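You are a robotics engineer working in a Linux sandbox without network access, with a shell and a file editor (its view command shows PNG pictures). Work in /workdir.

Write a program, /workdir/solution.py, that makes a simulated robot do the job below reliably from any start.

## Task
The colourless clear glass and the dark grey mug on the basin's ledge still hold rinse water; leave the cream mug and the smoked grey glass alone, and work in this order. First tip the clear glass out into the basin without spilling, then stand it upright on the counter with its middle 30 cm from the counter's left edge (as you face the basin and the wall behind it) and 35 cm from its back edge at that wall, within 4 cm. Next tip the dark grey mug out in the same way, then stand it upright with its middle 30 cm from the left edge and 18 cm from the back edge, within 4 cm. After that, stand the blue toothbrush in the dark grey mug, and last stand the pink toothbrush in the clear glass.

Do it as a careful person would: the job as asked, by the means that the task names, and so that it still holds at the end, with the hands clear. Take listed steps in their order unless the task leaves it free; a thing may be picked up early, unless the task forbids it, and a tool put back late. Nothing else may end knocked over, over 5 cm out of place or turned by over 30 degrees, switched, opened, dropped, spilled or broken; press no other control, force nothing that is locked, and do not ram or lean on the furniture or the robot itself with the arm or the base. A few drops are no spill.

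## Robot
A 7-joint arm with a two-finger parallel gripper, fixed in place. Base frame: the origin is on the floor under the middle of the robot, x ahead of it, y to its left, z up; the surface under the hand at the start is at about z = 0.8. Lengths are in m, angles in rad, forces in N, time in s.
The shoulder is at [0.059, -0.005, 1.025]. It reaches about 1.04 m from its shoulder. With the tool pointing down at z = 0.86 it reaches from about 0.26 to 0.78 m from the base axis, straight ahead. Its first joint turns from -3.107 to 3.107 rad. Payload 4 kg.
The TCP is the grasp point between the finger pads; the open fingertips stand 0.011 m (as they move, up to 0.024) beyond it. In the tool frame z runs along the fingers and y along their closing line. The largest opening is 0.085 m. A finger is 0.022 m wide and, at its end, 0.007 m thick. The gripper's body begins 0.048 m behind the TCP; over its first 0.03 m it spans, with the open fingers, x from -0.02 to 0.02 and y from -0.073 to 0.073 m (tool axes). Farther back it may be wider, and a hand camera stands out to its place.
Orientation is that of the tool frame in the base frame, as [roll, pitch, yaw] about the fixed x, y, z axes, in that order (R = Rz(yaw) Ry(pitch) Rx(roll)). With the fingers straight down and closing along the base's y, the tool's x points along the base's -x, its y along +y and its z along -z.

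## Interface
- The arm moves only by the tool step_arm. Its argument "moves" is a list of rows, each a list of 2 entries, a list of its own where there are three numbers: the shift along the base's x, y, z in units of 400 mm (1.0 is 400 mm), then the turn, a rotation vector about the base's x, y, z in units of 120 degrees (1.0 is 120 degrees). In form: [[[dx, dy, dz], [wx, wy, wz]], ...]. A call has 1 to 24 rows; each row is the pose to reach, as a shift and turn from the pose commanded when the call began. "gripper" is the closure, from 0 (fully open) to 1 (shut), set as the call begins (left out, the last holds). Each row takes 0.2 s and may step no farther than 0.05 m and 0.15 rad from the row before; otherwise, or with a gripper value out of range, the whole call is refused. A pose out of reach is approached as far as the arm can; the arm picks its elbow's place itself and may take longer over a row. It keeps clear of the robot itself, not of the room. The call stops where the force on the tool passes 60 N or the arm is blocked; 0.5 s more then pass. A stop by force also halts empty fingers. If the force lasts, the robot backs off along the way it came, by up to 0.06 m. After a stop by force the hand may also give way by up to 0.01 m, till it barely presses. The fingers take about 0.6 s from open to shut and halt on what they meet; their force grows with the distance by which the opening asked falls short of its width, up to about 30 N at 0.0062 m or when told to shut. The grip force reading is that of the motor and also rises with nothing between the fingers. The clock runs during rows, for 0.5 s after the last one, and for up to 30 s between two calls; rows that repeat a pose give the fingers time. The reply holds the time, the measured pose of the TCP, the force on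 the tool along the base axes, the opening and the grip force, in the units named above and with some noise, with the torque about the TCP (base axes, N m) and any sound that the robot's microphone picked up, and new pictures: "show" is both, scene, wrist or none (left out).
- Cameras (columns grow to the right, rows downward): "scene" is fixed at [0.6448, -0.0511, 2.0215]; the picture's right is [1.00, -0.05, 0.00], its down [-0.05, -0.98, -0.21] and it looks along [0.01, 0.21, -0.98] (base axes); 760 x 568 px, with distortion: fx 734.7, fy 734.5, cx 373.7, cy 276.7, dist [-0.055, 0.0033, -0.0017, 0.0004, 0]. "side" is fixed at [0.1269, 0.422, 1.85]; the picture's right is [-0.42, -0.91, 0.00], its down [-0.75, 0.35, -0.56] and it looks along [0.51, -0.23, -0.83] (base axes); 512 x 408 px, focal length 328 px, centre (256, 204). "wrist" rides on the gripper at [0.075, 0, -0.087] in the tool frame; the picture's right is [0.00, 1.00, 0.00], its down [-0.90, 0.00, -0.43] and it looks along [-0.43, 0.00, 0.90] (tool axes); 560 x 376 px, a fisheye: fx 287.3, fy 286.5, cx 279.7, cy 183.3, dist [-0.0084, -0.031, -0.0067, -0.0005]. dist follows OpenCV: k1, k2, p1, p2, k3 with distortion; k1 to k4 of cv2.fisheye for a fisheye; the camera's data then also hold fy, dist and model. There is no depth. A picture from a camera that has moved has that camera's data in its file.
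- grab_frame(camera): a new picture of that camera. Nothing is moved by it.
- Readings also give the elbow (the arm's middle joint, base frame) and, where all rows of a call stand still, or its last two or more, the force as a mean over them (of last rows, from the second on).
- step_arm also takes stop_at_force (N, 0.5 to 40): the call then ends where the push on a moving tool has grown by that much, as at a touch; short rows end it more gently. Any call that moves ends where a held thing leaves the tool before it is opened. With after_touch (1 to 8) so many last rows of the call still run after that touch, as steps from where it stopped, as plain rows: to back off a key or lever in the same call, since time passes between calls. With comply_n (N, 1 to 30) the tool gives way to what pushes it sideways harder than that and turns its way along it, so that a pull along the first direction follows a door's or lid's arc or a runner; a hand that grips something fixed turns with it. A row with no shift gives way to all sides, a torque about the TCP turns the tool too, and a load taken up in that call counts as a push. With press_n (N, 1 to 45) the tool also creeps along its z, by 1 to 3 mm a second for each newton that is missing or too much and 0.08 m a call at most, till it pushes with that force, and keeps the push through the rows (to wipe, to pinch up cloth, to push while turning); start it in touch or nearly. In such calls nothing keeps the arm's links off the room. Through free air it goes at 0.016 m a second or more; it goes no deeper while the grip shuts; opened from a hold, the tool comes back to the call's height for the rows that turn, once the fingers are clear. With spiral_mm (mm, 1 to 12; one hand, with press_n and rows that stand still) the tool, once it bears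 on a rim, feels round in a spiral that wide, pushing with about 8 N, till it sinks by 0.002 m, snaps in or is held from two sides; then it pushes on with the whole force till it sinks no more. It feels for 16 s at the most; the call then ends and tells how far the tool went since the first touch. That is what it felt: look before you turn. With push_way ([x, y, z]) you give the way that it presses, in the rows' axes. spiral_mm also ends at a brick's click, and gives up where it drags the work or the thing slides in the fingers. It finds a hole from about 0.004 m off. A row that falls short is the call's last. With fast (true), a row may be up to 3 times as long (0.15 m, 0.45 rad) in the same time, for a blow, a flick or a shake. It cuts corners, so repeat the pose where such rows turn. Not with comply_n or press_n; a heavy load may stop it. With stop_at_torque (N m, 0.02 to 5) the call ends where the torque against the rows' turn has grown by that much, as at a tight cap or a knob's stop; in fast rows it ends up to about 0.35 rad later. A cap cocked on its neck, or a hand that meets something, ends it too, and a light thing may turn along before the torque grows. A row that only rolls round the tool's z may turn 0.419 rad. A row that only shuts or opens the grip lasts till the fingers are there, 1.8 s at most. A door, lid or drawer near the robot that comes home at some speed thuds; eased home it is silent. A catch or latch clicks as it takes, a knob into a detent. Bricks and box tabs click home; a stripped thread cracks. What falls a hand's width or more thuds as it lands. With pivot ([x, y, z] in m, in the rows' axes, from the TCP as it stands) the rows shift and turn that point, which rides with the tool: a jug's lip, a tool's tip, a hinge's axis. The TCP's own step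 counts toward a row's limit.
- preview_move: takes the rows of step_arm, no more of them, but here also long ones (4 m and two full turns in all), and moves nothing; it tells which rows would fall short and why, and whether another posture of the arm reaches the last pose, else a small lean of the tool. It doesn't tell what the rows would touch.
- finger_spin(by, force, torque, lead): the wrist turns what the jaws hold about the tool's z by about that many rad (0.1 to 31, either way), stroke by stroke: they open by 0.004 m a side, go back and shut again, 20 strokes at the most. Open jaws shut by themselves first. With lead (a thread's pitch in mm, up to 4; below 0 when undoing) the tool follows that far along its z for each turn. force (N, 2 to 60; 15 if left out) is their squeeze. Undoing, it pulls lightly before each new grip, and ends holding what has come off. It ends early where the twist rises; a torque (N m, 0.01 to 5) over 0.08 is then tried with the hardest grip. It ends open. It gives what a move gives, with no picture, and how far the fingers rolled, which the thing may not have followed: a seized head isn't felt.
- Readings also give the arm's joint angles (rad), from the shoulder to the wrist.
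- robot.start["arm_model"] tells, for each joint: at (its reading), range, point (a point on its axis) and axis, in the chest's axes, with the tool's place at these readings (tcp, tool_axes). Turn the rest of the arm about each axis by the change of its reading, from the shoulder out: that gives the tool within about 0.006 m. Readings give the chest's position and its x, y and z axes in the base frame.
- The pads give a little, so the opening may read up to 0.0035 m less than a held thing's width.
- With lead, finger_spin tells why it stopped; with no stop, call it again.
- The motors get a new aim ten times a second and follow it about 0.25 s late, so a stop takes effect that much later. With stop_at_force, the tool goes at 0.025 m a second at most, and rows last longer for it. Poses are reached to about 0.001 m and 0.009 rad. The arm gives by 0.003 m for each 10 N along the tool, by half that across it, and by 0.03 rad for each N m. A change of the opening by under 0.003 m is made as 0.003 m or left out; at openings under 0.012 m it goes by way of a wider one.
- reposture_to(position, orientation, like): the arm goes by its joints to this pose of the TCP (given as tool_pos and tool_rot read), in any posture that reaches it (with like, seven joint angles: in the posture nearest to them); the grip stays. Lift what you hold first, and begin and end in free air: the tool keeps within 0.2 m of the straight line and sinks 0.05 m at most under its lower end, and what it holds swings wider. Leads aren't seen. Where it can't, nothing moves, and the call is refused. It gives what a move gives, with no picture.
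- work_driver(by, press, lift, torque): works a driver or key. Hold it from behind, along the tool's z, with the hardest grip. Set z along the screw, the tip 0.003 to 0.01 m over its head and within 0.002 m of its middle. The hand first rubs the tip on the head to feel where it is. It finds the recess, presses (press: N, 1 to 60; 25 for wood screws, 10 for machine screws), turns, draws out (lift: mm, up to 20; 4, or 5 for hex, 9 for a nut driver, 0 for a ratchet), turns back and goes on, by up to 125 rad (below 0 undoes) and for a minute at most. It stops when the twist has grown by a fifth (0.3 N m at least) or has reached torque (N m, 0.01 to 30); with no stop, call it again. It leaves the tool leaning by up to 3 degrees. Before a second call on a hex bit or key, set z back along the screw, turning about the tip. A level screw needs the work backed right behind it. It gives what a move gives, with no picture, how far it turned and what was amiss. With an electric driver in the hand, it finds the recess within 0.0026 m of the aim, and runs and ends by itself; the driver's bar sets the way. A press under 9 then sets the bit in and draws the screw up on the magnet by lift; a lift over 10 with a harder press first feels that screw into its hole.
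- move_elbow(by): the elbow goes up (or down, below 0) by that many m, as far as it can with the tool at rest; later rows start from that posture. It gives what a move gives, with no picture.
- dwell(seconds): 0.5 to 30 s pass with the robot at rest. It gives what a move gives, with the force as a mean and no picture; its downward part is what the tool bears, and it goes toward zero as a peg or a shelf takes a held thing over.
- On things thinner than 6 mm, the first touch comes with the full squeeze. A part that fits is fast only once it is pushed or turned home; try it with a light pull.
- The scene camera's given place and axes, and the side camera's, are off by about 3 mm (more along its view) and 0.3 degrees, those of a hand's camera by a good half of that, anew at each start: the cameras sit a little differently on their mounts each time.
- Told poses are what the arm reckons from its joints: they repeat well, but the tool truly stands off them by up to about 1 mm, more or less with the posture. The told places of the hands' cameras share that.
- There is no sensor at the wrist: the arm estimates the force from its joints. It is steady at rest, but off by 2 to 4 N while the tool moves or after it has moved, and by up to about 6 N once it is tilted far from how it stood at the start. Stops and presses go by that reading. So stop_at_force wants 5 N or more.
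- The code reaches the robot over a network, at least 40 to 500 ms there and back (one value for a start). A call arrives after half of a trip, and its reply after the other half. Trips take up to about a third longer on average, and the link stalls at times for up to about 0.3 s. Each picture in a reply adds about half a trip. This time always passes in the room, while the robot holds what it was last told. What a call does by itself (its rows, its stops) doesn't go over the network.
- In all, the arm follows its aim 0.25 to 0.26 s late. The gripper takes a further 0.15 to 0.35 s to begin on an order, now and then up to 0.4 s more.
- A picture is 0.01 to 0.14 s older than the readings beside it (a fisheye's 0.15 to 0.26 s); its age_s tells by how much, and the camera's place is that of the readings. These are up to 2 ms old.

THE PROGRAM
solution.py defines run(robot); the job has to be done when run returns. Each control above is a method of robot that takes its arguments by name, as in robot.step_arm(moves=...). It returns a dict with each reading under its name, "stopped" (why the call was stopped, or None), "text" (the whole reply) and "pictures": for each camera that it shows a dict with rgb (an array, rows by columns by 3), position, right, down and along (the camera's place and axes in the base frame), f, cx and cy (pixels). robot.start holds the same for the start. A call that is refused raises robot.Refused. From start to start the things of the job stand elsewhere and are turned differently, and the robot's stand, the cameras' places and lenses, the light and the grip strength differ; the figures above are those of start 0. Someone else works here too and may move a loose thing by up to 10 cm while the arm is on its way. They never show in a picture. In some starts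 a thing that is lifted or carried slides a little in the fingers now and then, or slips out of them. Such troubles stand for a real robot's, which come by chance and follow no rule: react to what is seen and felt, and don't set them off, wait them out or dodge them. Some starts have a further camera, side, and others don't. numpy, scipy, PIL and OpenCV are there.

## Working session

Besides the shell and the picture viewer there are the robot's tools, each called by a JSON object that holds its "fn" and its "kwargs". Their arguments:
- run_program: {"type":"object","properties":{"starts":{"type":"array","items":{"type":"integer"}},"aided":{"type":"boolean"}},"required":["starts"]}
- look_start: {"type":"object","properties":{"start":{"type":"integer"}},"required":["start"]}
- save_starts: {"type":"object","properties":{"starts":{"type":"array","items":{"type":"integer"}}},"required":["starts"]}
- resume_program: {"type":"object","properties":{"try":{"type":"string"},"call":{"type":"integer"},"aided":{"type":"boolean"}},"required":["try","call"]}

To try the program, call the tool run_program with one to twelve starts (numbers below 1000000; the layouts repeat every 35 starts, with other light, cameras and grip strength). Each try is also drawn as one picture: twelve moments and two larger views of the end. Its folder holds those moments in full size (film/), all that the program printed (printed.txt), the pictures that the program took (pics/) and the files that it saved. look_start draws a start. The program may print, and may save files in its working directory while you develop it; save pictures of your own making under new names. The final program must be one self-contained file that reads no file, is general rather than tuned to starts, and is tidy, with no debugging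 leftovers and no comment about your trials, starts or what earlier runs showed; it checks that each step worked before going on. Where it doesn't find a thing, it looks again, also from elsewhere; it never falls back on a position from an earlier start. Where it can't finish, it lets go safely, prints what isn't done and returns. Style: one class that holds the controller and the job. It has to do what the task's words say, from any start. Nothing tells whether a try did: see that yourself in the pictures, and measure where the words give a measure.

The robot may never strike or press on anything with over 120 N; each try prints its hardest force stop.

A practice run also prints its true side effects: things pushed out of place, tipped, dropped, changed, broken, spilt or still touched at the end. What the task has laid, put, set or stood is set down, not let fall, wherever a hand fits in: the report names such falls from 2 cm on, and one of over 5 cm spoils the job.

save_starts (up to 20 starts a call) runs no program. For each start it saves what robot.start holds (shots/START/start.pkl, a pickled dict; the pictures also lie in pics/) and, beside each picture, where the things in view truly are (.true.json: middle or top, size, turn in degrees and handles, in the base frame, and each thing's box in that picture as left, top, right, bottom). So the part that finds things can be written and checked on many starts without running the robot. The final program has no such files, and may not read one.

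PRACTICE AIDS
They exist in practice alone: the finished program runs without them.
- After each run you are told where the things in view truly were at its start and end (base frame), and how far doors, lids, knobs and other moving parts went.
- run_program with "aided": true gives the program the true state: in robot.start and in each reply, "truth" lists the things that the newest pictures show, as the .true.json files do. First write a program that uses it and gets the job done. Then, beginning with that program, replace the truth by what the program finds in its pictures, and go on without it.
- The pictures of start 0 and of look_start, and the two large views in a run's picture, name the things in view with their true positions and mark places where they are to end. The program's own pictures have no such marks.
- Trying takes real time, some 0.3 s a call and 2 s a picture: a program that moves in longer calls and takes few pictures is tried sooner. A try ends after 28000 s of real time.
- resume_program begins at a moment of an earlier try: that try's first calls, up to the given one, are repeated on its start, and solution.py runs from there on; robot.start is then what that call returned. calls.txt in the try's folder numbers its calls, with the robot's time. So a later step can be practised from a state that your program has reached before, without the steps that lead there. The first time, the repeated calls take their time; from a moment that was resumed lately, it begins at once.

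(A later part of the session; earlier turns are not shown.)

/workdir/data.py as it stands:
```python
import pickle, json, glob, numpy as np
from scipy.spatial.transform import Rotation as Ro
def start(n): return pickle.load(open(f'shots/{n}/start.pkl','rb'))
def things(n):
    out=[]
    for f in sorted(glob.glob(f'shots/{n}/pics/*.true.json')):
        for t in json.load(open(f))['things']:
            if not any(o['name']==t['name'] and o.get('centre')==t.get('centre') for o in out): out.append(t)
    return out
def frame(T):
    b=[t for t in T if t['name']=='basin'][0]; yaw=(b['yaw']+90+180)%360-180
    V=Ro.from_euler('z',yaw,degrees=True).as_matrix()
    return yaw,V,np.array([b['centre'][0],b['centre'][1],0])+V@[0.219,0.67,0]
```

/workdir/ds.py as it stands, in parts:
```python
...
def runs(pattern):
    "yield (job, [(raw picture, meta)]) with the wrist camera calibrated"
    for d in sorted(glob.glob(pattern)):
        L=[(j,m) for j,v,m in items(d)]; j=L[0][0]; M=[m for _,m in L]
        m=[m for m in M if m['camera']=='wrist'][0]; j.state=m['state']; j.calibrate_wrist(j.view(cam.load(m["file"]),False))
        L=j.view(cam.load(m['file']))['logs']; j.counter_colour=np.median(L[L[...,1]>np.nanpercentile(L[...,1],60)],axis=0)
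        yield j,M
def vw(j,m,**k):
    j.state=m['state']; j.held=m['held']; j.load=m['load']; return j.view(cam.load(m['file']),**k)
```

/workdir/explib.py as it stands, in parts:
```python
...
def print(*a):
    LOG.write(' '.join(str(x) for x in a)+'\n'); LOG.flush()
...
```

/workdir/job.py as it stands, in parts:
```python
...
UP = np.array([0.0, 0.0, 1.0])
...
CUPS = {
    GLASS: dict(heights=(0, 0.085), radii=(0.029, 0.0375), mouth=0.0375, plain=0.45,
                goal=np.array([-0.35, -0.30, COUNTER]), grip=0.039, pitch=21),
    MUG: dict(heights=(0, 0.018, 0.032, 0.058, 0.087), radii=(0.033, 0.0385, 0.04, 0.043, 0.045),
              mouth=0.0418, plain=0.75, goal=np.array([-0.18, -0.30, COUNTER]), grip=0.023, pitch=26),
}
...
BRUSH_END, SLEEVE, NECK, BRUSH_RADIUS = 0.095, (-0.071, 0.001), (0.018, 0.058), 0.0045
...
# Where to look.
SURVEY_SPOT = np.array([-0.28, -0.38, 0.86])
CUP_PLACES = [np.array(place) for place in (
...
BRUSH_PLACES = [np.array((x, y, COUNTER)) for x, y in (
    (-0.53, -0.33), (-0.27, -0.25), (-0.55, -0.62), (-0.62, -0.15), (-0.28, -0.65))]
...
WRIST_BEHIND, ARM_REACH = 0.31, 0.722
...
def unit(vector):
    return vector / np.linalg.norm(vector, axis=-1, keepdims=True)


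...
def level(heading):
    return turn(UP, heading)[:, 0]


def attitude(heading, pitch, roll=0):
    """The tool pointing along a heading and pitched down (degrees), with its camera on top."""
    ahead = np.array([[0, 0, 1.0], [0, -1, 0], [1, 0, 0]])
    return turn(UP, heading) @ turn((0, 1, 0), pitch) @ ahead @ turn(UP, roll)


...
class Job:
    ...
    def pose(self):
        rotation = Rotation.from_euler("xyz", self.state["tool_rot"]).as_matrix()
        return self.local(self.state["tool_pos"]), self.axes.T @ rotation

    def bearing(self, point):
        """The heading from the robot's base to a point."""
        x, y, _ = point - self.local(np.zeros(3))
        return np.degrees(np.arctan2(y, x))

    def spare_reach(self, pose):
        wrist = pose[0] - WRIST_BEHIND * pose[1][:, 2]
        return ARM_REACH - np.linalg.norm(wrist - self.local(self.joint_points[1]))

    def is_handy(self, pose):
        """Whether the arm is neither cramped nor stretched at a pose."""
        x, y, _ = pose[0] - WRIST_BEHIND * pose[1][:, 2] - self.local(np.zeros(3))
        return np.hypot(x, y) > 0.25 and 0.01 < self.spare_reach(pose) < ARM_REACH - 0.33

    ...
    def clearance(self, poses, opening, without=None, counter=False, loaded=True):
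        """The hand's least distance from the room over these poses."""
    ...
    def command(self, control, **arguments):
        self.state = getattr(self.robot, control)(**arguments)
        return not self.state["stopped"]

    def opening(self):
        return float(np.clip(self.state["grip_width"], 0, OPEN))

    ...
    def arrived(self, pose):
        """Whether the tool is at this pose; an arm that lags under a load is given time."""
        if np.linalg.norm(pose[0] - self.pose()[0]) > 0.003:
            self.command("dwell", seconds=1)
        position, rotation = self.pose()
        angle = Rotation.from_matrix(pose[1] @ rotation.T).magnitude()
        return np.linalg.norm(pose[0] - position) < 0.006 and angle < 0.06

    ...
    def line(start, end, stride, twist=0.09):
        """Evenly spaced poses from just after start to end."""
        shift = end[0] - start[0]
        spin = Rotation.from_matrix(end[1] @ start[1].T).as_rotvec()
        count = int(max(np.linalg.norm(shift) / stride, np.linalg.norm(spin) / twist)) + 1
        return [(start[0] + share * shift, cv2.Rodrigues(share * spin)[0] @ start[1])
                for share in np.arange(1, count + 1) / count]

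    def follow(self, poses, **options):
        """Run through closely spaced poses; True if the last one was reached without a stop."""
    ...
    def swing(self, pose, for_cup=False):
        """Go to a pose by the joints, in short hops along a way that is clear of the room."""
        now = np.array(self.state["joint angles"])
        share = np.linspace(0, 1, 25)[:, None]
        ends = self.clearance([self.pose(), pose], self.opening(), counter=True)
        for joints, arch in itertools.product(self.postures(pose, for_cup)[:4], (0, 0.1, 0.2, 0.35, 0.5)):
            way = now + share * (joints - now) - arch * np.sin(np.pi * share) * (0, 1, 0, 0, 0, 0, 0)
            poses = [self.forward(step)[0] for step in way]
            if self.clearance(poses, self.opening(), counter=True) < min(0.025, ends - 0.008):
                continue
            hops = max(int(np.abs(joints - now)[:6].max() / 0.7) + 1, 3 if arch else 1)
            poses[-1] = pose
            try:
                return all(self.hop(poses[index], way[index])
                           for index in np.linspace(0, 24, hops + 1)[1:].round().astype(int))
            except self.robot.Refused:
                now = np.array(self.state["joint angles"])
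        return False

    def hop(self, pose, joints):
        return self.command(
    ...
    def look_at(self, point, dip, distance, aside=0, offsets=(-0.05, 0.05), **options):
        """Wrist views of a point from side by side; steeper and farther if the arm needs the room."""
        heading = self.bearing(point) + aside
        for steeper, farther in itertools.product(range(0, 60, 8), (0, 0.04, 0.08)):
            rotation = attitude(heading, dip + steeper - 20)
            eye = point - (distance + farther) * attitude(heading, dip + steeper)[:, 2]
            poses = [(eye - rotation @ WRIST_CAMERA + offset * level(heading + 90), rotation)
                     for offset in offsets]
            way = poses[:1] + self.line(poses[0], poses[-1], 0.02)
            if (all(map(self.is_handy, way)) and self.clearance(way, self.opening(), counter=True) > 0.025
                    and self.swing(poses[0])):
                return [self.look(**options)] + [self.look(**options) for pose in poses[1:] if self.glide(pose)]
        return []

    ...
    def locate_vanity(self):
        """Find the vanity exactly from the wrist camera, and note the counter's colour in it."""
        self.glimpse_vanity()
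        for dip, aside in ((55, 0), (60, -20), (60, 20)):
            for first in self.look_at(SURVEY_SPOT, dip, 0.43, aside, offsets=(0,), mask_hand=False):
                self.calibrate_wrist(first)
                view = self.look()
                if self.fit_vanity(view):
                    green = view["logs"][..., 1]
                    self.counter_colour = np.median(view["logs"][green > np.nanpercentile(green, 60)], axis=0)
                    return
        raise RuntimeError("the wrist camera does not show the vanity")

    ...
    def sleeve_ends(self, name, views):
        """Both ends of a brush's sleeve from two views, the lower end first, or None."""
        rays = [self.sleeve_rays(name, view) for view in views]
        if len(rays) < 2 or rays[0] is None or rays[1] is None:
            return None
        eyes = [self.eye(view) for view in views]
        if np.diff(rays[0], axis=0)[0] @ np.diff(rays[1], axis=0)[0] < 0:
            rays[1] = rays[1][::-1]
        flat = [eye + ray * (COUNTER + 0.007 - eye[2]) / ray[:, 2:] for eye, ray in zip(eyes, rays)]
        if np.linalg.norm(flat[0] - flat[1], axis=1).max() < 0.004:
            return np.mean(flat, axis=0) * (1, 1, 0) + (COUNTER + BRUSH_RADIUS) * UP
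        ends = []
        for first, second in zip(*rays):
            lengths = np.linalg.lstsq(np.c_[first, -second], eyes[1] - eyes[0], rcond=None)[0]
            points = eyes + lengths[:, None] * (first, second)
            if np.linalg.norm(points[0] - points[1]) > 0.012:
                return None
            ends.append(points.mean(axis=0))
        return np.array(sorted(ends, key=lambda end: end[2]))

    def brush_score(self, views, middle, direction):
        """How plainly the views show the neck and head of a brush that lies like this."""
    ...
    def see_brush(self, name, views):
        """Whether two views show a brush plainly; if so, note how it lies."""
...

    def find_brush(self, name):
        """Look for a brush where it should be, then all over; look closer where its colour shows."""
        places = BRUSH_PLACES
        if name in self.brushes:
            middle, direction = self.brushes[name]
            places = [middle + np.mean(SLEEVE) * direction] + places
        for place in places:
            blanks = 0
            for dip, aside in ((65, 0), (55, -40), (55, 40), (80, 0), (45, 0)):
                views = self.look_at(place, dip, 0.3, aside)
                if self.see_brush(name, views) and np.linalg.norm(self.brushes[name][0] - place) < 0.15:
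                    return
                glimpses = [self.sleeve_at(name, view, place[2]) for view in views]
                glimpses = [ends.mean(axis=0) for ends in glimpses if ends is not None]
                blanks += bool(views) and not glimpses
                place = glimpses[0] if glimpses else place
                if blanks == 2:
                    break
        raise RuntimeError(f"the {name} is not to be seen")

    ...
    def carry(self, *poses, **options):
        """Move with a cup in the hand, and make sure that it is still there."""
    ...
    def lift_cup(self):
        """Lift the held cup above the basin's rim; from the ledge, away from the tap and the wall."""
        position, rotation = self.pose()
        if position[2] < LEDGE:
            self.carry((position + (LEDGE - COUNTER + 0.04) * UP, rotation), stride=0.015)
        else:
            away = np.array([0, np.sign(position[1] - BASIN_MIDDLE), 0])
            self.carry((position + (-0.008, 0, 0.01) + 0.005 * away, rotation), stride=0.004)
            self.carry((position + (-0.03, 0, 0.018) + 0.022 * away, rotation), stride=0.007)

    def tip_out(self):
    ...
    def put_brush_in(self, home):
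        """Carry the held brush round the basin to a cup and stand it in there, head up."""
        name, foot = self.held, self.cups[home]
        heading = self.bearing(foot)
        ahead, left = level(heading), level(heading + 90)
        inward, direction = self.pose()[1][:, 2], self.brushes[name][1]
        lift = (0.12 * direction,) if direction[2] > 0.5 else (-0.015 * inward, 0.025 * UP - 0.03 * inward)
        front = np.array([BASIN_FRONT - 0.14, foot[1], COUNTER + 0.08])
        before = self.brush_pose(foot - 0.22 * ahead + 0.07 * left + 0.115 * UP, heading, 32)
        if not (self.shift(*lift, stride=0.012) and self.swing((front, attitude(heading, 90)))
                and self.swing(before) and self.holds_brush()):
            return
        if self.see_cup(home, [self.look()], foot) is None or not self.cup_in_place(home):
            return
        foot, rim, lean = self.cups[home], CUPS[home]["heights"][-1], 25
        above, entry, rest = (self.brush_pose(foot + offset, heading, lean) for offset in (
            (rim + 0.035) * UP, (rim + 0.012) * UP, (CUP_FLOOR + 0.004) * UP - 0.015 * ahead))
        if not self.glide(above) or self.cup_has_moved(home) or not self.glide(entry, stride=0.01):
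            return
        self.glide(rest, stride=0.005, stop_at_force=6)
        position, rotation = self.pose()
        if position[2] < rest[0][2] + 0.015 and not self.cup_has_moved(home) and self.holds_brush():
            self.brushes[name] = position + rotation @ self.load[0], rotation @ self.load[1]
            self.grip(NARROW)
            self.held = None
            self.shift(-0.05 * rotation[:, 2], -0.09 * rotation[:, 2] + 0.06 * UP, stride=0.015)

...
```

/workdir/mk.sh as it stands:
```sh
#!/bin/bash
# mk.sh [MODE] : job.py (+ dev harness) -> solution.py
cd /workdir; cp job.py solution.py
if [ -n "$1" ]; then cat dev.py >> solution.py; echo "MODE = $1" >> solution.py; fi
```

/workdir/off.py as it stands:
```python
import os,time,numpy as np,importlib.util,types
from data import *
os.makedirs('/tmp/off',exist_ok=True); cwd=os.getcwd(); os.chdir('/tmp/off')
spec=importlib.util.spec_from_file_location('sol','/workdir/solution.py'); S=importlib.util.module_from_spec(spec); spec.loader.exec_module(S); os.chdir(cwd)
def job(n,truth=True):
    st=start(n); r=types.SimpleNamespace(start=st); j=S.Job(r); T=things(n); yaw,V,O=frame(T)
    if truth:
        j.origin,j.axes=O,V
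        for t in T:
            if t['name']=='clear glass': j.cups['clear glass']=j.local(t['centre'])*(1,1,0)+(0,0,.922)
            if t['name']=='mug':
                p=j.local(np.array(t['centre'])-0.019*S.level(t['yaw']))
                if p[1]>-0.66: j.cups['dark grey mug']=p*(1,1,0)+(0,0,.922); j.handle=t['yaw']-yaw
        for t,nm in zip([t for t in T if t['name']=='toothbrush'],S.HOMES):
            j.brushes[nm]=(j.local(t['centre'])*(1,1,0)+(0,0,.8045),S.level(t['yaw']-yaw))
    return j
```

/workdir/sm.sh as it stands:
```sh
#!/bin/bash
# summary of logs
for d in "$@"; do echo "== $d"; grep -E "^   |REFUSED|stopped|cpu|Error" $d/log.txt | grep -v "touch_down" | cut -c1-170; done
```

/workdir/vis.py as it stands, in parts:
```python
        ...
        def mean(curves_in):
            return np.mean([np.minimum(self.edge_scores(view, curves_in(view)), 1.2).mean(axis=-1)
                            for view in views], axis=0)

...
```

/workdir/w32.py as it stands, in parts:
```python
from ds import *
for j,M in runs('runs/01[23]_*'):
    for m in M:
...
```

```bash
cd /workdir && cp job.py job_ctx4.py && python3 - <<'E'
s=open('job.py').read()
def rep(a,b):
    global s
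    assert s.count(a)==1,(s.count(a),a)
    s=s.replace(a,b)
rep('''        """Whether the arm is neither cramped nor stretched at a pose."""''','''        """Whether the wrist is in front of the robot at a pose, and the arm neither cramped nor stretched."""''')
rep('''        return np.hypot(x, y) > 0.25 and 0.01 < self.spare_reach(pose) < ARM_REACH - 0.33''',
    '''        return x > 0.12 and np.hypot(x, y) > 0.27 and 0.01 < self.spare_reach(pose) < ARM_REACH - 0.36''')
rep('''        if np.linalg.norm(pose[0] - self.pose()[0]) > 0.003:
            self.command("dwell", seconds=1)
''','''        for allowed in (0.003, 0.006, 0.006):
            if np.linalg.norm(pose[0] - self.pose()[0]) > allowed:
                self.command("dwell", seconds=1)
''')
rep('''            except self.robot.Refused:
                now = np.array(self.state["joint angles"])
        return False
''','''            except self.robot.Refused:
                break
        straight = self.line(self.pose(), pose, 0.025)
        return self.clearance(straight, self.opening(), counter=True) > needed and self.follow(straight)
''')
rep('''        ends = self.clearance([self.pose(), pose], self.opening(), counter=True)
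''','''        needed = min(0.025, self.clearance([self.pose(), pose], self.opening(), counter=True) - 0.008)
''')
rep('''counter=True) < min(0.025, ends - 0.008):''','''counter=True) < needed:''')
rep('''        """Go to a pose by the joints, in short hops along a way that is clear of the room."""''',
    '''        """Go to a pose along a way that is clear of the room: by the joints in short hops, else straight."""''')
rep('''dip + steeper - 20)''','''dip + steeper - 12)''')
rep('''SURVEY_SPOT = np.array([-0.28, -0.38, 0.86])''','''SURVEY_SPOT = np.array([-0.2, -0.35, 0.86])''')
rep('''        for dip, aside in ((55, 0), (60, -20), (60, 20)):
            for first in self.look_at(SURVEY_SPOT, dip, 0.43, aside''','''        for dip, aside in ((47, 0), (52, -20), (52, 20)):
            for first in self.look_at(SURVEY_SPOT, dip, 0.48, aside''')
rep('''        ends = []
        for first, second in zip(*rays):
            lengths = np.linalg.lstsq(np.c_[first, -second], eyes[1] - eyes[0], rcond=None)[0]
            points = eyes + lengths[:, None] * (first, second)
            if np.linalg.norm(points[0] - points[1]) > 0.012:
                return None
            ends.append(points.mean(axis=0))
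''','''        normals = unit(np.array([np.cross(*pair) for pair in rays]))
        ends = []
        for pair in zip(*rays):  # where the sleeve lies is surer than where it ends
            rows = np.vstack([normals, 0.1 * np.cross(pair, normals)])
            ends.append(np.linalg.lstsq(rows, (rows * (2 * eyes)).sum(axis=1), rcond=None)[0])
''')
rep('''        places = BRUSH_PLACES
        if name in self.brushes:
            middle, direction = self.brushes[name]
            places = [middle + np.mean(SLEEVE) * direction] + places
        for place in places:
''','''        places = [self.brushes[name][0]] if name in self.brushes else []
        for place in places + BRUSH_PLACES:
''')
rep('''views = self.look_at(place, dip, 0.3, aside)''','''views = self.look_at(place, dip, 0.32, aside)''')
rep('''            self.carry((position + (-0.008, 0, 0.01) + 0.005 * away, rotation), stride=0.004)
            self.carry((position + (-0.03, 0, 0.018) + 0.022 * away, rotation), stride=0.007)
''','''            self.carry((position + (-0.008, 0, 0.01) + 0.005 * away, rotation),
                       (position + (-0.03, 0, 0.018) + 0.022 * away, rotation), stride=0.004)
''')
rep('''foot - 0.22 * ahead + 0.07 * left + 0.115 * UP, heading, 32)''','''foot - 0.195 * ahead + 0.07 * left + 0.115 * UP, heading, 39)''')
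open('job.py','w').write(s)
E
./mk.sh Real; cat > w33.py <<'E'
from ds import *
for j,M in runs('runs/01[23]_*'):
    B=[m for m in M if m['camera']=='wrist' and 'find_brush' in m['who']]
    for a,b in zip(B,B[1:]):
        if b['n']-a['n']>4 or np.abs(np.array(a['state']['tool_rot'])-b['state']['tool_rot'])[1]>.02: continue
        if abs(np.linalg.norm(np.subtract(a['pos'],b['pos']))-.1)>.005: continue
        V=[vw(j,a),vw(j,b)]
        for c,h,yaw,tilt in b['brush']:
            if tilt<3: continue
            for name in S.HOMES:
                j.brushes={}
                if j.see_brush(name,V):
                    m,d=j.brushes[name]
                    if np.linalg.norm(m-c)<.05: print(a['tag'][:14],a['n'],name[:4],tilt,((m-c)*1000).round(),'elev %.0f'%np.degrees(np.arcsin(d[2])),'%.2f'%j.brush_score(V,m,d),'%.3f'%np.linalg.norm(np.diff(j.sleeve_ends(name,V),axis=0)))
E
python3 w33.py
```

```text
012_start0:327 285 blue 50 [ 1.  1. -2.] elev 47 1.18 0.056
012_start0:334 292 blue 50 [0. 1. 1.] elev 52 1.14 0.064
012_start0:405 359 pink 56 [ 1.  3. -5.] elev 54 1.14 0.069
012_start0:443 396 blue 50 [ 0.  0. -1.] elev 49 1.14 0.055
012_start0:480 432 pink 56 [ 1.  2. -3.] elev 55 1.12 0.069
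012_start13:28 243 blue 116 [-4.  5.  0.] elev 47 0.89 0.058
012_start13:37 325 blue 116 [-2.  6. -0.] elev 45 0.67 0.046
012_start13:37 325 pink 55 [-1.  2. -4.] elev 54 1.09 0.068
012_start13:38 337 blue 116 [-4.  5.  1.] elev 46 0.85 0.065
012_start13:46 418 pink 55 [-1.  3. -4.] elev 53 1.12 0.067
013_start0:169 139 blue 57 [-1.  2. -1.] elev 47 1.09 0.053
013_start0:263 225 pink 54 [ 1.  1. -2.] elev 56 1.14 0.069
013_start0:278 239 blue 57 [-0.  2. -1.] elev 48 1.15 0.060
013_start0:292 252 pink 54 [ 2.  1. -4.] elev 55 1.16 0.069
013_start10:21 176 blue 50 [1. 1. 1.] elev 53 1.06 0.050
013_start10:27 233 pink 54 [ 1.  1. -1.] elev 55 1.18 0.069
013_start10:28 246 blue 50 [ 3.  0. -0.] elev 45 1.18 0.049
013_start10:30 259 pink 54 [ 2.  1. -2.] elev 54 1.16 0.069
013_start13:17 141 blue 50 [-1.  3. -3.] elev 47 1.15 0.061
013_start13:17 148 blue 50 [0. 5. 1.] elev 46 1.10 0.066
013_start13:26 230 pink 11 [-1.  5. -4.] elev 0 0.99 0.066
013_start13:30 261 pink 54 [-2.  2. -3.] elev 54 1.14 0.068
013_start13:31 275 blue 50 [-2.  3. -1.] elev 48 1.17 0.064
013_start13:32 288 pink 54 [-1.  3. -3.] elev 54 1.17 0.068
013_start16:18 148 blue 50 [ 0.  1. -2.] elev 46 1.20 0.056
013_start16:22 185 pink 54 [ 1.  2. -3.] elev 54 1.08 0.069
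013_start16:23 198 blue 50 [-1.  0.  0.] elev 49 1.19 0.061
013_start16:25 211 pink 54 [ 1.  2. -3.] elev 54 1.13 0.069
```

```bash
cd /workdir
cat > w34.py <<'E'
# offline: are the standard look poses available in all layouts?
from off import *
import itertools,sys
np.set_printoptions(precision=2,suppress=True,linewidth=200)
def first(j,point,dip,distance,aside,offsets):
    heading=j.bearing(point)+aside
    for steeper,farther in itertools.product(range(0,60,8),(0,.04,.08)):
        R=S.attitude(heading,dip+steeper-12); eye=point-(distance+farther)*S.attitude(heading,dip+steeper)[:,2]
        poses=[(eye-R@S.WRIST_CAMERA+o*S.level(heading+90),R) for o in offsets]
        way=poses[:1]+j.line(poses[0],poses[-1],.02)
        if all(map(j.is_handy,way)) and j.clearance(way,.085,counter=True)>.025: return '%d/%d'%(steeper,farther*100)
    return 'NO'
for n in (0,1,3,10,13,15,16,17,31):
    j=job(n)
    print(n,'survey',[first(j,S.SURVEY_SPOT,d,.48,a,(0,)) for d,a in((47,0),(52,-20),(52,20))],
      'cups',[first(j,p+.03*S.UP,50,.29,0,(-.04,.04)) for p in list(j.cups.values())+[c['goal'] for c in S.CUPS.values()]+S.CUP_PLACES],
      'brush',[first(j,p,65,.32,0,(-.05,.05)) for p in [b[0] for b in j.brushes.values()]+S.BRUSH_PLACES], [first(j,j.brushes[S.PINK][0],55,.32,a,(-.05,.05)) for a in (-40,40)])
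E
python3 w34.py | tr -d "'"
```

```text
0 survey [8/0, 0/0, 0/0] cups [0/0, 0/4, 16/0, 0/4, 0/0, 8/0, 24/0, 0/4] brush [8/0, 16/0, 16/0, 0/0, 24/0, 8/0, 0/0] [24/0, 16/4]
1 survey [8/0, 0/0, 0/0] cups [0/0, 0/4, 16/0, 0/4, 0/0, 8/0, 24/4, 0/4] brush [8/0, 24/0, 16/0, 0/0, 24/0, 8/4, 0/0] [32/0, 32/0]
3 survey [8/0, 0/0, 0/0] cups [0/0, 0/4, 16/0, 0/4, 0/0, 8/0, 24/0, 0/4] brush [0/8, 16/0, 16/0, 0/0, 24/0, 8/0, 0/0] [16/4, 16/8]
10 survey [8/0, 0/0, 0/0] cups [0/0, 0/0, 16/0, 0/0, 0/0, 8/0, 32/0, 0/8] brush [16/0, 24/0, 16/0, 0/0, 8/0, 24/0, 0/0] [32/0, 32/0]
13 survey [8/0, 0/0, 0/0] cups [0/0, 0/4, 16/0, 0/4, 0/0, 8/0, 24/4, 0/4] brush [16/0, 16/4, 16/0, 0/0, 24/0, 8/4, 0/0] [24/0, 24/4]
15 survey [8/0, 0/0, 0/0] cups [0/0, 0/0, 16/0, 0/0, 0/0, 8/0, 32/0, 0/8] brush [8/4, 24/0, 16/0, 0/0, 8/4, 24/0, 0/0] [32/0, 32/0]
16 survey [0/0, 0/0, 0/0] cups [0/0, 0/4, 8/4, 0/4, 0/4, 0/4, 16/8, 0/4] brush [16/0, 8/0, 8/0, 0/0, 24/0, 8/0, 0/0] [24/0, 0/0]
17 survey [8/0, 0/0, 0/0] cups [0/0, 0/4, 16/0, 0/4, 0/0, 8/0, 24/4, 0/4] brush [8/0, 16/0, 16/0, 0/0, 24/0, 8/4, 0/0] [24/0, 16/4]
31 survey [8/0, 0/0, 0/0] cups [0/0, 0/0, 16/0, 0/0, 0/0, 8/0, 32/0, 0/8] brush [16/0, 24/0, 16/0, 0/0, 8/4, 24/0, 0/0] [24/4, 24/4]
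```

{"fn": "run_program", "kwargs": {"starts": [1,3,6,17,18,25,33,2,5,21,15,31], "aided": true}}

```text
start 1: the program ran to its end; ended at 406 s after 211 calls; force stops 0; side effects: none; picture: runs/014_start1/film.png
truly, at the start (base frame, m): clear glass middle [0.937, 0.063, 0.965], turned -90.0 degrees; basin middle [0.781, -0.1, 0.861], turned -90.0 degrees; left counter top top [0.73, 0.31, 0.8], turned -90.0 degrees; mug middle [0.947, -0.037, 0.966], turned -40.0 degrees; toothbrush middle [0.603, 0.21, 0.808], turned 179.0 degrees; toothbrush middle [0.402, 0.191, 0.808], turned -23.0 degrees
truly, at the end (base frame, m): clear glass middle [0.643, 0.273, 0.843], turned -33.0 degrees; basin middle [0.781, -0.1, 0.861], turned -90.0 degrees; left counter top top [0.73, 0.31, 0.8], turned -90.0 degrees; mug middle [0.836, 0.262, 0.844], turned -37.0 degrees; toothbrush middle [0.847, 0.279, 0.882], turned 20.0 degrees; toothbrush middle [0.669, 0.282, 0.889], turned 24.0 degrees; hairbrush middle [0.526, 0.513, 0.82], turned -42.0 degrees
truly, parts that move: tap lever turns from 0 (shut) to 24 (open) degrees: -0 at the start, -0 to -0 on the way, -0 at the end; pop-up plug slides from 0 (shut) to 11 (open) mm: -0 at the start, -0 to -0 on the way, -0 at the end; tap heat collar turns from -45 (shut) to 45 (open) degrees: -33 at the start, -33 to -33 on the way, -33 at the end
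The job is done.

start 3: the program ran to its end; ended at 373 s after 233 calls; force stops 0; side effects: none; picture: runs/014_start3/film.png
truly, at the start (base frame, m): clear glass middle [0.922, 0.149, 0.965], turned -177.0 degrees; basin middle [0.781, -0.05, 0.861], turned -90.0 degrees; left counter top top [0.73, 0.36, 0.8], turned -90.0 degrees; mug middle [0.947, 0.013, 0.966], turned -40.0 degrees; toothbrush middle [0.624, 0.227, 0.808], turned 18.0 degrees; toothbrush middle [0.431, 0.259, 0.808], turned 70.0 degrees
truly, at the end (base frame, m): clear glass middle [0.629, 0.32, 0.843], turned -153.0 degrees; basin middle [0.781, -0.05, 0.861], turned -90.0 degrees; left counter top top [0.73, 0.36, 0.8], turned -90.0 degrees; mug middle [0.839, 0.312, 0.844], turned -25.0 degrees; toothbrush middle [0.846, 0.332, 0.882], turned 22.0 degrees; toothbrush middle [0.653, 0.332, 0.889], turned 29.0 degrees; hairbrush middle [0.526, 0.563, 0.82], turned -42.0 degrees
truly, parts that move: tap lever turns from 0 (shut) to 24 (open) degrees: -0 at the start, -0 to -0 on the way, -0 at the end; pop-up plug slides from 0 (shut) to 11 (open) mm: -0 at the start, -0 to -0 on the way, -0 at the end; tap heat collar turns from -45 (shut) to 45 (open) degrees: -33 at the start, -33 to -33 on the way, -33 at the end
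The job is done.

start 6: the program ran to its end; ended at 429 s after 259 calls; force stops 0; side effects: none; picture: runs/014_start6/film.png
truly, at the start (base frame, m): clear glass middle [0.937, 0.063, 0.965], turned -90.0 degrees; basin middle [0.781, -0.1, 0.861], turned -90.0 degrees; left counter top top [0.73, 0.31, 0.8], turned -90.0 degrees; mug middle [0.947, -0.037, 0.966], turned -40.0 degrees; toothbrush middle [0.559, 0.173, 0.808], turned 1.0 degrees; toothbrush middle [0.398, 0.325, 0.808], turned -3.0 degrees
truly, at the end (base frame, m): clear glass middle [0.652, 0.266, 0.843], turned -30.0 degrees; basin middle [0.781, -0.1, 0.861], turned -90.0 degrees; left counter top top [0.73, 0.31, 0.8], turned -90.0 degrees; mug middle [0.836, 0.266, 0.844], turned -38.0 degrees; toothbrush middle [0.847, 0.284, 0.882], turned 17.0 degrees; toothbrush middle [0.678, 0.275, 0.889], turned 21.0 degrees; hairbrush middle [0.526, 0.513, 0.82], turned -42.0 degrees; top left vanity drawer middle [0.4, 0.36, 0.678], slid to 0.0 (shut 0.0, open 0.465)
truly, parts that move: tap lever turns from 0 (shut) to 24 (open) degrees: -0 at the start, -0 to -0 on the way, -0 at the end; pop-up plug slides from 0 (shut) to 11 (open) mm: -0 at the start, -0 to -0 on the way, -0 at the end; top left vanity drawer slides from 0 (shut) to 465 (open) mm: 0 at the start, 0 to 0 on the way, 0 at the end; tap heat collar turns from -45 (shut) to 45 (open) degrees: -33 at the start, -33 to -33 on the way, -33 at the end; second left vanity drawer slides from 0 (shut) to 465 (open) mm: 0 at the start, 0 to 0 on the way, 0 at the end; third left vanity drawer slides from 0 (shut) to 465 (open) mm: 0 at the start, 0 to 0 on the way, 0 at the end
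The job is done.

start 17: the program ran to its end; ended at 852 s after 396 calls; force stops 0; side effects: none; picture: runs/014_start17/film.png
truly, at the start (base frame, m): clear glass middle [0.942, 0.091, 0.965], turned 178.0 degrees; basin middle [0.781, -0.1, 0.861], turned -90.0 degrees; left counter top top [0.73, 0.31, 0.8], turned -90.0 degrees; mug middle [0.947, -0.037, 0.966], turned -40.0 degrees; toothbrush middle [0.617, 0.167, 0.808], turned 173.0 degrees; toothbrush middle [0.403, 0.349, 0.808], turned 4.0 degrees
truly, at the end (base frame, m): clear glass middle [0.643, 0.269, 0.843], turned -158.0 degrees; basin middle [0.781, -0.1, 0.861], turned -90.0 degrees; left counter top top [0.73, 0.31, 0.8], turned -90.0 degrees; mug middle [0.826, 0.254, 0.844], turned -74.0 degrees; toothbrush middle [0.845, 0.282, 0.882], turned 18.0 degrees; toothbrush middle [0.668, 0.279, 0.889], turned 24.0 degrees; hairbrush middle [0.526, 0.513, 0.82], turned -42.0 degrees
truly, parts that move: tap lever turns from 0 (shut) to 24 (open) degrees: -0 at the start, -0 to -0 on the way, -0 at the end; pop-up plug slides from 0 (shut) to 11 (open) mm: -0 at the start, -0 to -0 on the way, -0 at the end; tap heat collar turns from -45 (shut) to 45 (open) degrees: -33 at the start, -33 to -33 on the way, -33 at the end
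The job is done.

start 18: the program ran to its end; ended at 387 s after 228 calls; force stops 0; side effects: none; picture: runs/014_start18/film.png
truly, at the start (base frame, m): clear glass middle [0.937, 0.063, 0.965], turned -90.0 degrees; basin middle [0.781, -0.1, 0.861], turned -90.0 degrees; left counter top top [0.73, 0.31, 0.8], turned -90.0 degrees; mug middle [0.947, -0.037, 0.966], turned -40.0 degrees; toothbrush middle [0.488, 0.11, 0.808], turned -10.0 degrees; toothbrush middle [0.399, 0.275, 0.808], turned 105.0 degrees
truly, at the end (base frame, m): clear glass middle [0.646, 0.266, 0.843], turned -30.0 degrees; basin middle [0.781, -0.1, 0.861], turned -90.0 degrees; left counter top top [0.73, 0.31, 0.8], turned -90.0 degrees; mug middle [0.835, 0.268, 0.844], turned -37.0 degrees; toothbrush middle [0.847, 0.287, 0.882], turned 22.0 degrees; toothbrush middle [0.671, 0.275, 0.889], turned 24.0 degrees; hairbrush middle [0.526, 0.513, 0.82], turned -42.0 degrees
truly, parts that move: tap lever turns from 0 (shut) to 24 (open) degrees: -0 at the start, -0 to -0 on the way, -0 at the end; pop-up plug slides from 0 (shut) to 11 (open) mm: -0 at the start, -0 to -0 on the way, -0 at the end; tap heat collar turns from -45 (shut) to 45 (open) degrees: -33 at the start, -33 to -33 on the way, -33 at the end
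The job is done.

start 25: the program ran to its end; ended at 395 s after 236 calls; force stops 0; side effects: none; picture: runs/014_start25/film.png
truly, at the start (base frame, m): clear glass middle [0.937, 0.063, 0.965], turned -90.0 degrees; basin middle [0.781, -0.1, 0.861], turned -90.0 degrees; left counter top top [0.73, 0.31, 0.8], turned -90.0 degrees; mug middle [0.947, -0.037, 0.966], turned -40.0 degrees; toothbrush middle [0.538, 0.099, 0.808], turned -108.0 degrees; toothbrush middle [0.414, 0.241, 0.808], turned -91.0 degrees
truly, at the end (base frame, m): clear glass middle [0.647, 0.265, 0.843], turned -30.0 degrees; basin middle [0.781, -0.1, 0.861], turned -90.0 degrees; left counter top top [0.73, 0.31, 0.8], turned -90.0 degrees; mug middle [0.839, 0.267, 0.844], turned -34.0 degrees; toothbrush middle [0.85, 0.286, 0.882], turned 18.0 degrees; toothbrush middle [0.672, 0.274, 0.889], turned 24.0 degrees; hairbrush middle [0.526, 0.513, 0.82], turned -42.0 degrees
truly, parts that move: tap lever turns from 0 (shut) to 24 (open) degrees: -0 at the start, -0 to -0 on the way, -0 at the end; tap heat collar turns from -45 (shut) to 45 (open) degrees: -33 at the start, -33 to -33 on the way, -33 at the end; pop-up plug slides from 0 (shut) to 11 (open) mm: -0 at the start, -0 to -0 on the way, -0 at the end
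The job is done.

start 33: the program ran to its end; ended at 471 s after 257 calls; force stops 0; side effects: none; picture: runs/014_start33/film.png
truly, at the start (base frame, m): clear glass middle [0.937, 0.063, 0.965], turned -90.0 degrees; basin middle [0.781, -0.1, 0.861], turned -90.0 degrees; left counter top top [0.73, 0.31, 0.8], turned -90.0 degrees; mug middle [0.947, -0.037, 0.966], turned -40.0 degrees; toothbrush middle [0.492, 0.108, 0.808], turned 8.0 degrees; toothbrush middle [0.389, 0.269, 0.808], turned 26.0 degrees; towel middle [0.322, -0.4, 0.81], its own corners [[0.232, -0.212, 0.808], [0.192, -0.573, 0.809], [0.432, -0.581, 0.805], [0.431, -0.216, 0.804]], 46% lying open
truly, at the end (base frame, m): clear glass middle [0.647, 0.264, 0.843], turned -34.0 degrees; basin middle [0.781, -0.1, 0.861], turned -90.0 degrees; left counter top top [0.73, 0.31, 0.8], turned -90.0 degrees; mug middle [0.836, 0.266, 0.844], turned -34.0 degrees; toothbrush middle [0.847, 0.283, 0.882], turned 18.0 degrees; toothbrush middle [0.673, 0.272, 0.889], turned 21.0 degrees; hairbrush middle [0.526, 0.513, 0.82], turned -42.0 degrees
truly, parts that move: tap lever turns from 0 (shut) to 24 (open) degrees: -0 at the start, -0 to -0 on the way, -0 at the end; pop-up plug slides from 0 (shut) to 11 (open) mm: -0 at the start, -0 to -0 on the way, -0 at the end; tap heat collar turns from -45 (shut) to 45 (open) degrees: -33 at the start, -33 to -33 on the way, -33 at the end
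The job is done.

start 2: the program ran to its end; ended at 446 s after 264 calls; force stops 0; side effects: none; picture: runs/014_start2/film.png
truly, at the start (base frame, m): clear glass middle [0.937, 0.163, 0.965], turned -90.0 degrees; basin middle [0.781, 0.0, 0.861], turned -90.0 degrees; left counter top top [0.73, 0.41, 0.8], turned -90.0 degrees; mug middle [0.947, 0.063, 0.966], turned -40.0 degrees; toothbrush middle [0.497, 0.267, 0.808], turned 178.0 degrees; toothbrush middle [0.376, 0.442, 0.808], turned -23.0 degrees
truly, at the end (base frame, m): clear glass middle [0.633, 0.36, 0.843], turned -30.0 degrees; basin middle [0.781, 0.0, 0.861], turned -90.0 degrees; left counter top top [0.73, 0.41, 0.8], turned -90.0 degrees; mug middle [0.841, 0.378, 0.844], turned -5.0 degrees; toothbrush middle [0.849, 0.388, 0.882], turned 26.0 degrees; toothbrush middle [0.657, 0.373, 0.889], turned 30.0 degrees; hairbrush middle [0.526, 0.613, 0.82], turned -42.0 degrees; top left vanity drawer middle [0.4, 0.46, 0.678], slid to 0.0 (shut 0.0, open 0.465)
truly, parts that move: top left vanity drawer slides from 0 (shut) to 465 (open) mm: 0 at the start, 0 to 0 on the way, 0 at the end; tap lever turns from 0 (shut) to 24 (open) degrees: -0 at the start, -0 to -0 on the way, -0 at the end; pop-up plug slides from 0 (shut) to 11 (open) mm: -0 at the start, -0 to -0 on the way, -0 at the end; tap heat collar turns from -45 (shut) to 45 (open) degrees: -33 at the start, -33 to -33 on the way, -33 at the end; second left vanity drawer slides from 0 (shut) to 465 (open) mm: 0 at the start, 0 to 0 on the way, 0 at the end
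The job is done.

start 5: the program ran to its end; ended at 543 s after 349 calls; force stops 0; side effects: none; picture: runs/014_start5/film.png
truly, at the start (base frame, m): clear glass middle [0.948, 0.107, 0.965], turned 86.0 degrees; basin middle [0.781, -0.1, 0.861], turned -90.0 degrees; left counter top top [0.73, 0.31, 0.8], turned -90.0 degrees; mug middle [0.947, -0.037, 0.966], turned -40.0 degrees; toothbrush middle [0.448, 0.023, 0.808], turned 75.0 degrees; toothbrush middle [0.361, 0.317, 0.808], turned 131.0 degrees
truly, at the end (base frame, m): clear glass middle [0.649, 0.265, 0.843], turned 120.0 degrees; basin middle [0.781, -0.1, 0.861], turned -90.0 degrees; left counter top top [0.73, 0.31, 0.8], turned -90.0 degrees; mug middle [0.84, 0.265, 0.844], turned -37.0 degrees; toothbrush middle [0.851, 0.284, 0.882], turned 18.0 degrees; toothbrush middle [0.674, 0.274, 0.889], turned 24.0 degrees; hairbrush middle [0.524, 0.511, 0.82], turned -42.0 degrees
truly, parts that move: tap lever turns from 0 (shut) to 24 (open) degrees: -0 at the start, -0 to -0 on the way, -0 at the end; pop-up plug slides from 0 (shut) to 11 (open) mm: -0 at the start, -0 to -0 on the way, -0 at the end; tap heat collar turns from -45 (shut) to 45 (open) degrees: -33 at the start, -33 to -33 on the way, -33 at the end
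The job is done.

start 21: the program ran to its end; ended at 708 s after 376 calls; force stops 0; side effects: none; picture: runs/014_start21/film.png
truly, at the start (base frame, m): clear glass middle [0.955, 0.156, 0.965], turned 83.0 degrees; basin middle [0.781, -0.05, 0.861], turned -90.0 degrees; left counter top top [0.73, 0.36, 0.8], turned -90.0 degrees; mug middle [0.947, 0.013, 0.966], turned -40.0 degrees; toothbrush middle [0.488, 0.23, 0.808], turned 16.0 degrees; toothbrush middle [0.393, 0.346, 0.808], turned -180.0 degrees
truly, at the end (base frame, m): clear glass middle [0.63, 0.321, 0.843], turned 104.0 degrees; basin middle [0.781, -0.05, 0.861], turned -90.0 degrees; left counter top top [0.73, 0.36, 0.8], turned -90.0 degrees; mug middle [0.845, 0.304, 0.844], turned -32.0 degrees; toothbrush middle [0.488, 0.23, 0.808], turned 16.0 degrees; toothbrush middle [0.393, 0.346, 0.808], turned -180.0 degrees; tap lever middle [0.915, -0.032, 1.103], turned to -0.0 degrees (shut 0.0, open 24.0); tap heat collar middle [0.95, -0.055, 1.082], turned to -33.0 degrees (shut -45.0, open 45.0); mug middle [0.929, -0.124, 0.966], turned 164.0 degrees; pop-up plug middle [0.79, -0.05, 0.839], slid to -0.0 (shut 0.0, open 0.011); smoked glass middle [0.954, -0.224, 0.966], turned -90.0 degrees
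truly, parts that move: tap lever turns from 0 (shut) to 24 (open) degrees: -0 at the start, -0 to -0 on the way, -0 at the end; pop-up plug slides from 0 (shut) to 11 (open) mm: -0 at the start, -0 to -0 on the way, -0 at the end; tap heat collar turns from -45 (shut) to 45 (open) degrees: -33 at the start, -33 to -33 on the way, -33 at the end
Trouble: the dark grey mug is not to be seen
Trouble: the dark grey mug is not to be seen
Trouble: the dark grey mug is not to be seen
Not done: tip out the dark grey mug and stand it on the counter; stand the blue toothbrush in the dark grey mug; stand the pink toothbrush in the clear glass; check that everything is still in place

start 15: the program ran to its end; ended at 412 s after 236 calls; force stops 0; side effects: none; picture: runs/014_start15/film.png
truly, at the start (base frame, m): clear glass middle [0.988, -0.141, 0.965], turned -80.0 degrees; basin middle [0.831, -0.35, 0.861], turned -90.0 degrees; left counter top top [0.78, 0.06, 0.8], turned -90.0 degrees; mug middle [0.997, -0.287, 0.966], turned -40.0 degrees; toothbrush middle [0.576, -0.077, 0.808], turned -168.0 degrees; toothbrush middle [0.408, -0.083, 0.808], turned 87.0 degrees
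truly, at the end (base frame, m): clear glass middle [0.696, 0.021, 0.843], turned -71.0 degrees; basin middle [0.831, -0.35, 0.861], turned -90.0 degrees; left counter top top [0.78, 0.06, 0.8], turned -90.0 degrees; mug middle [0.879, 0.008, 0.844], turned -43.0 degrees; toothbrush middle [0.892, 0.023, 0.882], turned 1.0 degrees; toothbrush middle [0.723, 0.023, 0.889], turned 2.0 degrees; hairbrush middle [0.576, 0.263, 0.82], turned -42.0 degrees
truly, parts that move: pop-up plug slides from 0 (shut) to 11 (open) mm: -0 at the start, -0 to -0 on the way, -0 at the end; tap lever turns from 0 (shut) to 24 (open) degrees: -0 at the start, -0 to -0 on the way, -0 at the end; tap heat collar turns from -45 (shut) to 45 (open) degrees: -33 at the start, -33 to -33 on the way, -33 at the end
The job is done.

start 31: the program ran to its end; ended at 360 s after 218 calls; force stops 0; side effects: none; picture: runs/014_start31/film.png
truly, at the start (base frame, m): clear glass middle [0.991, -0.137, 0.965], turned -154.0 degrees; basin middle [0.831, -0.35, 0.861], turned -90.0 degrees; left counter top top [0.78, 0.06, 0.8], turned -90.0 degrees; mug middle [0.997, -0.287, 0.966], turned -40.0 degrees; toothbrush middle [0.529, -0.068, 0.808], turned 96.0 degrees; toothbrush middle [0.466, 0.068, 0.808], turned -179.0 degrees
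truly, at the end (base frame, m): clear glass middle [0.697, 0.022, 0.843], turned -142.0 degrees; basin middle [0.831, -0.35, 0.861], turned -90.0 degrees; left counter top top [0.78, 0.06, 0.8], turned -90.0 degrees; mug middle [0.881, 0.007, 0.844], turned -43.0 degrees; toothbrush middle [0.895, 0.023, 0.882], turned 0.0 degrees; toothbrush middle [0.724, 0.025, 0.889], turned 1.0 degrees; hairbrush middle [0.576, 0.263, 0.82], turned -42.0 degrees
truly, parts that move: pop-up plug slides from 0 (shut) to 11 (open) mm: -0 at the start, -0 to -0 on the way, -0 at the end; tap lever turns from 0 (shut) to 24 (open) degrees: -0 at the start, -0 to -0 on the way, -0 at the end; tap heat collar turns from -45 (shut) to 45 (open) degrees: -33 at the start, -33 to -33 on the way, -33 at the end
The job is done.
```

```bash
cd /workdir; ./sm.sh runs/014_start21 | head -50 | cut -c1-150; grep -c REFUSED runs/014*/log.txt | tr '\n' ' '
```

```text
== runs/014_start21
   VANITY err [1.8 1.9] deg 0.14 cam [ 0.6 -2.   0. ]
   BRUSH blue 2 [-0.513 -0.39   0.804] [0.96 0.28 0.  ] err [ 0.  2. -4.] dir [ 0.01 -0.01 -0.11] tilt 0 [0.98, 0.32]
   BRUSH pink 2 [-0.608 -0.274  0.804] [-1.  0.  0.] err [ 1.  1. -4.] dir [-0.01 -0.   -0.1 ] tilt 0 [0.32, 0.96]
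   CUP mug find_cup 2 [-0.07  -0.598  0.922] err 0 | fits 1.06@0 0.44@9 0.39@9 
   HANDLE None -40.0
   CUP glass find_cup 2 [-0.045 -0.465  0.922] err 2 | fits 0.63@2 0.24@21 0.24@34 rival 0.29
   CUP glass take_cup 1 [-0.046 -0.465  0.922] err 2 | fits 0.69@2 0.44@9 0.33@52 
   CUP glass take_cup 1 [-0.046 -0.466  0.922] err 1 | fits 0.67@1 0.32@13 0.30@89 
   CUP glass find_cup 2 [-0.369 -0.299  0.8  ] err 3 | fits 0.67@3 0.37@9 0.29@188 
   CUP mug find_cup 2 [-0.069 -0.598  0.922] err 1 | fits 1.02@1 0.45@6 0.45@156 
   HANDLE None -40.0
   CUP mug take_cup 1 [-0.07  -0.595  0.922] err 3 | fits 1.13@3 0.47@10 0.45@6 
   CUP mug take_cup 1 [-0.069 -0.595  0.922] err 2 | fits 1.09@2 0.43@5 0.33@13 
   CUP mug find_cup 2 NONE | fits 0.31@34 0.29@16 0.28@16 
   CUP mug find_cup 2 NONE | fits 0.40@13 0.36@112 0.32@104 
   CUP mug find_cup 2 NONE | fits 0.30@17 0.24@141 0.23@125 
   CUP mug find_cup 2 NONE | fits 0.21@374 0.21@326 0.20@326 
   CUP mug find_cup 2 NONE | fits 0.26@366 0.25@182 0.24@325 
   CUP mug find_cup 0 NONE | fits  
   CUP mug find_cup 2 NONE | fits 0.34@18 0.32@13 0.32@7 
   CUP mug find_cup 2 NONE | fits 0.33@11 0.30@23 0.30@85 
   CUP mug find_cup 2 NONE | fits 0.32@30 0.31@35 0.30@14 
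   CUP mug find_cup 2 NONE | fits 0.31@389 0.24@434 0.23@396 
   CUP mug find_cup 2 NONE | fits 0.28@367 0.26@371 0.26@384 
   CUP mug find_cup 2 NONE | fits 0.25@390 0.24@320 0.24@424 
   CUP mug find_cup 2 NONE | fits 0.70@553 0.61@459 0.50@463 
   CUP mug find_cup 2 NONE | fits 0.66@552 0.63@459 0.41@460 
   CUP mug find_cup 0 NONE | fits  
   TROUBLE Traceback (most recent call last):
    step(*arguments)
    ~~~~^^^^^^^^^^^^
    self.find_cup(name)
    ~~~~~~~~~~~~~^^^^^^
    raise RuntimeError(f"the {name} is not to be seen")
RuntimeError: the dark grey mug is not to be seen
   CUP mug find_cup 2 NONE | fits 0.29@42 0.29@7 0.27@17 
   CUP mug find_cup 2 NONE | fits 0.41@15 0.37@110 0.31@25 
   CUP mug find_cup 2 NONE | fits 0.26@41 0.24@20 0.24@141 
   CUP mug find_cup 2 NONE | fits 0.21@183 0.21@208 0.20@373 
   CUP mug find_cup 2 NONE | fits 0.28@366 0.24@179 0.23@325 
   CUP mug find_cup 0 NONE | fits  
   CUP mug find_cup 2 NONE | fits 0.36@7 0.33@18 0.28@13 
   CUP mug find_cup 2 NONE | fits 0.35@10 0.30@88 0.30@23 
   CUP mug find_cup 2 NONE | fits 0.35@37 0.32@30 0.31@15 
   CUP mug find_cup 2 NONE | fits 0.28@389 0.27@437 0.25@460 
   CUP mug find_cup 2 NONE | fits 0.28@384 0.26@374 0.26@367 
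   CUP mug find_cup 2 NONE | fits 0.27@389 0.25@398 0.24@356 
   CUP mug find_cup 2 NONE | fits 0.69@553 0.62@458 0.52@462 
   CUP mug find_cup 2 NONE | fits 0.66@553 0.62@459 0.40@460 
runs/014_start1/log.txt:1 runs/014_start15/log.txt:1 runs/014_start17/log.txt:1 runs/014_start18/log.txt:1 runs/014_start2/log.txt:0 runs/014_start21/log.txt:0 runs/014_start25/log.txt:1 runs/014_start3/log.txt:1 runs/014_start31/log.txt:1 runs/014_start33/log.txt:1 runs/014_start5/log.txt:3 runs/014_start6/log.txt:1 
```

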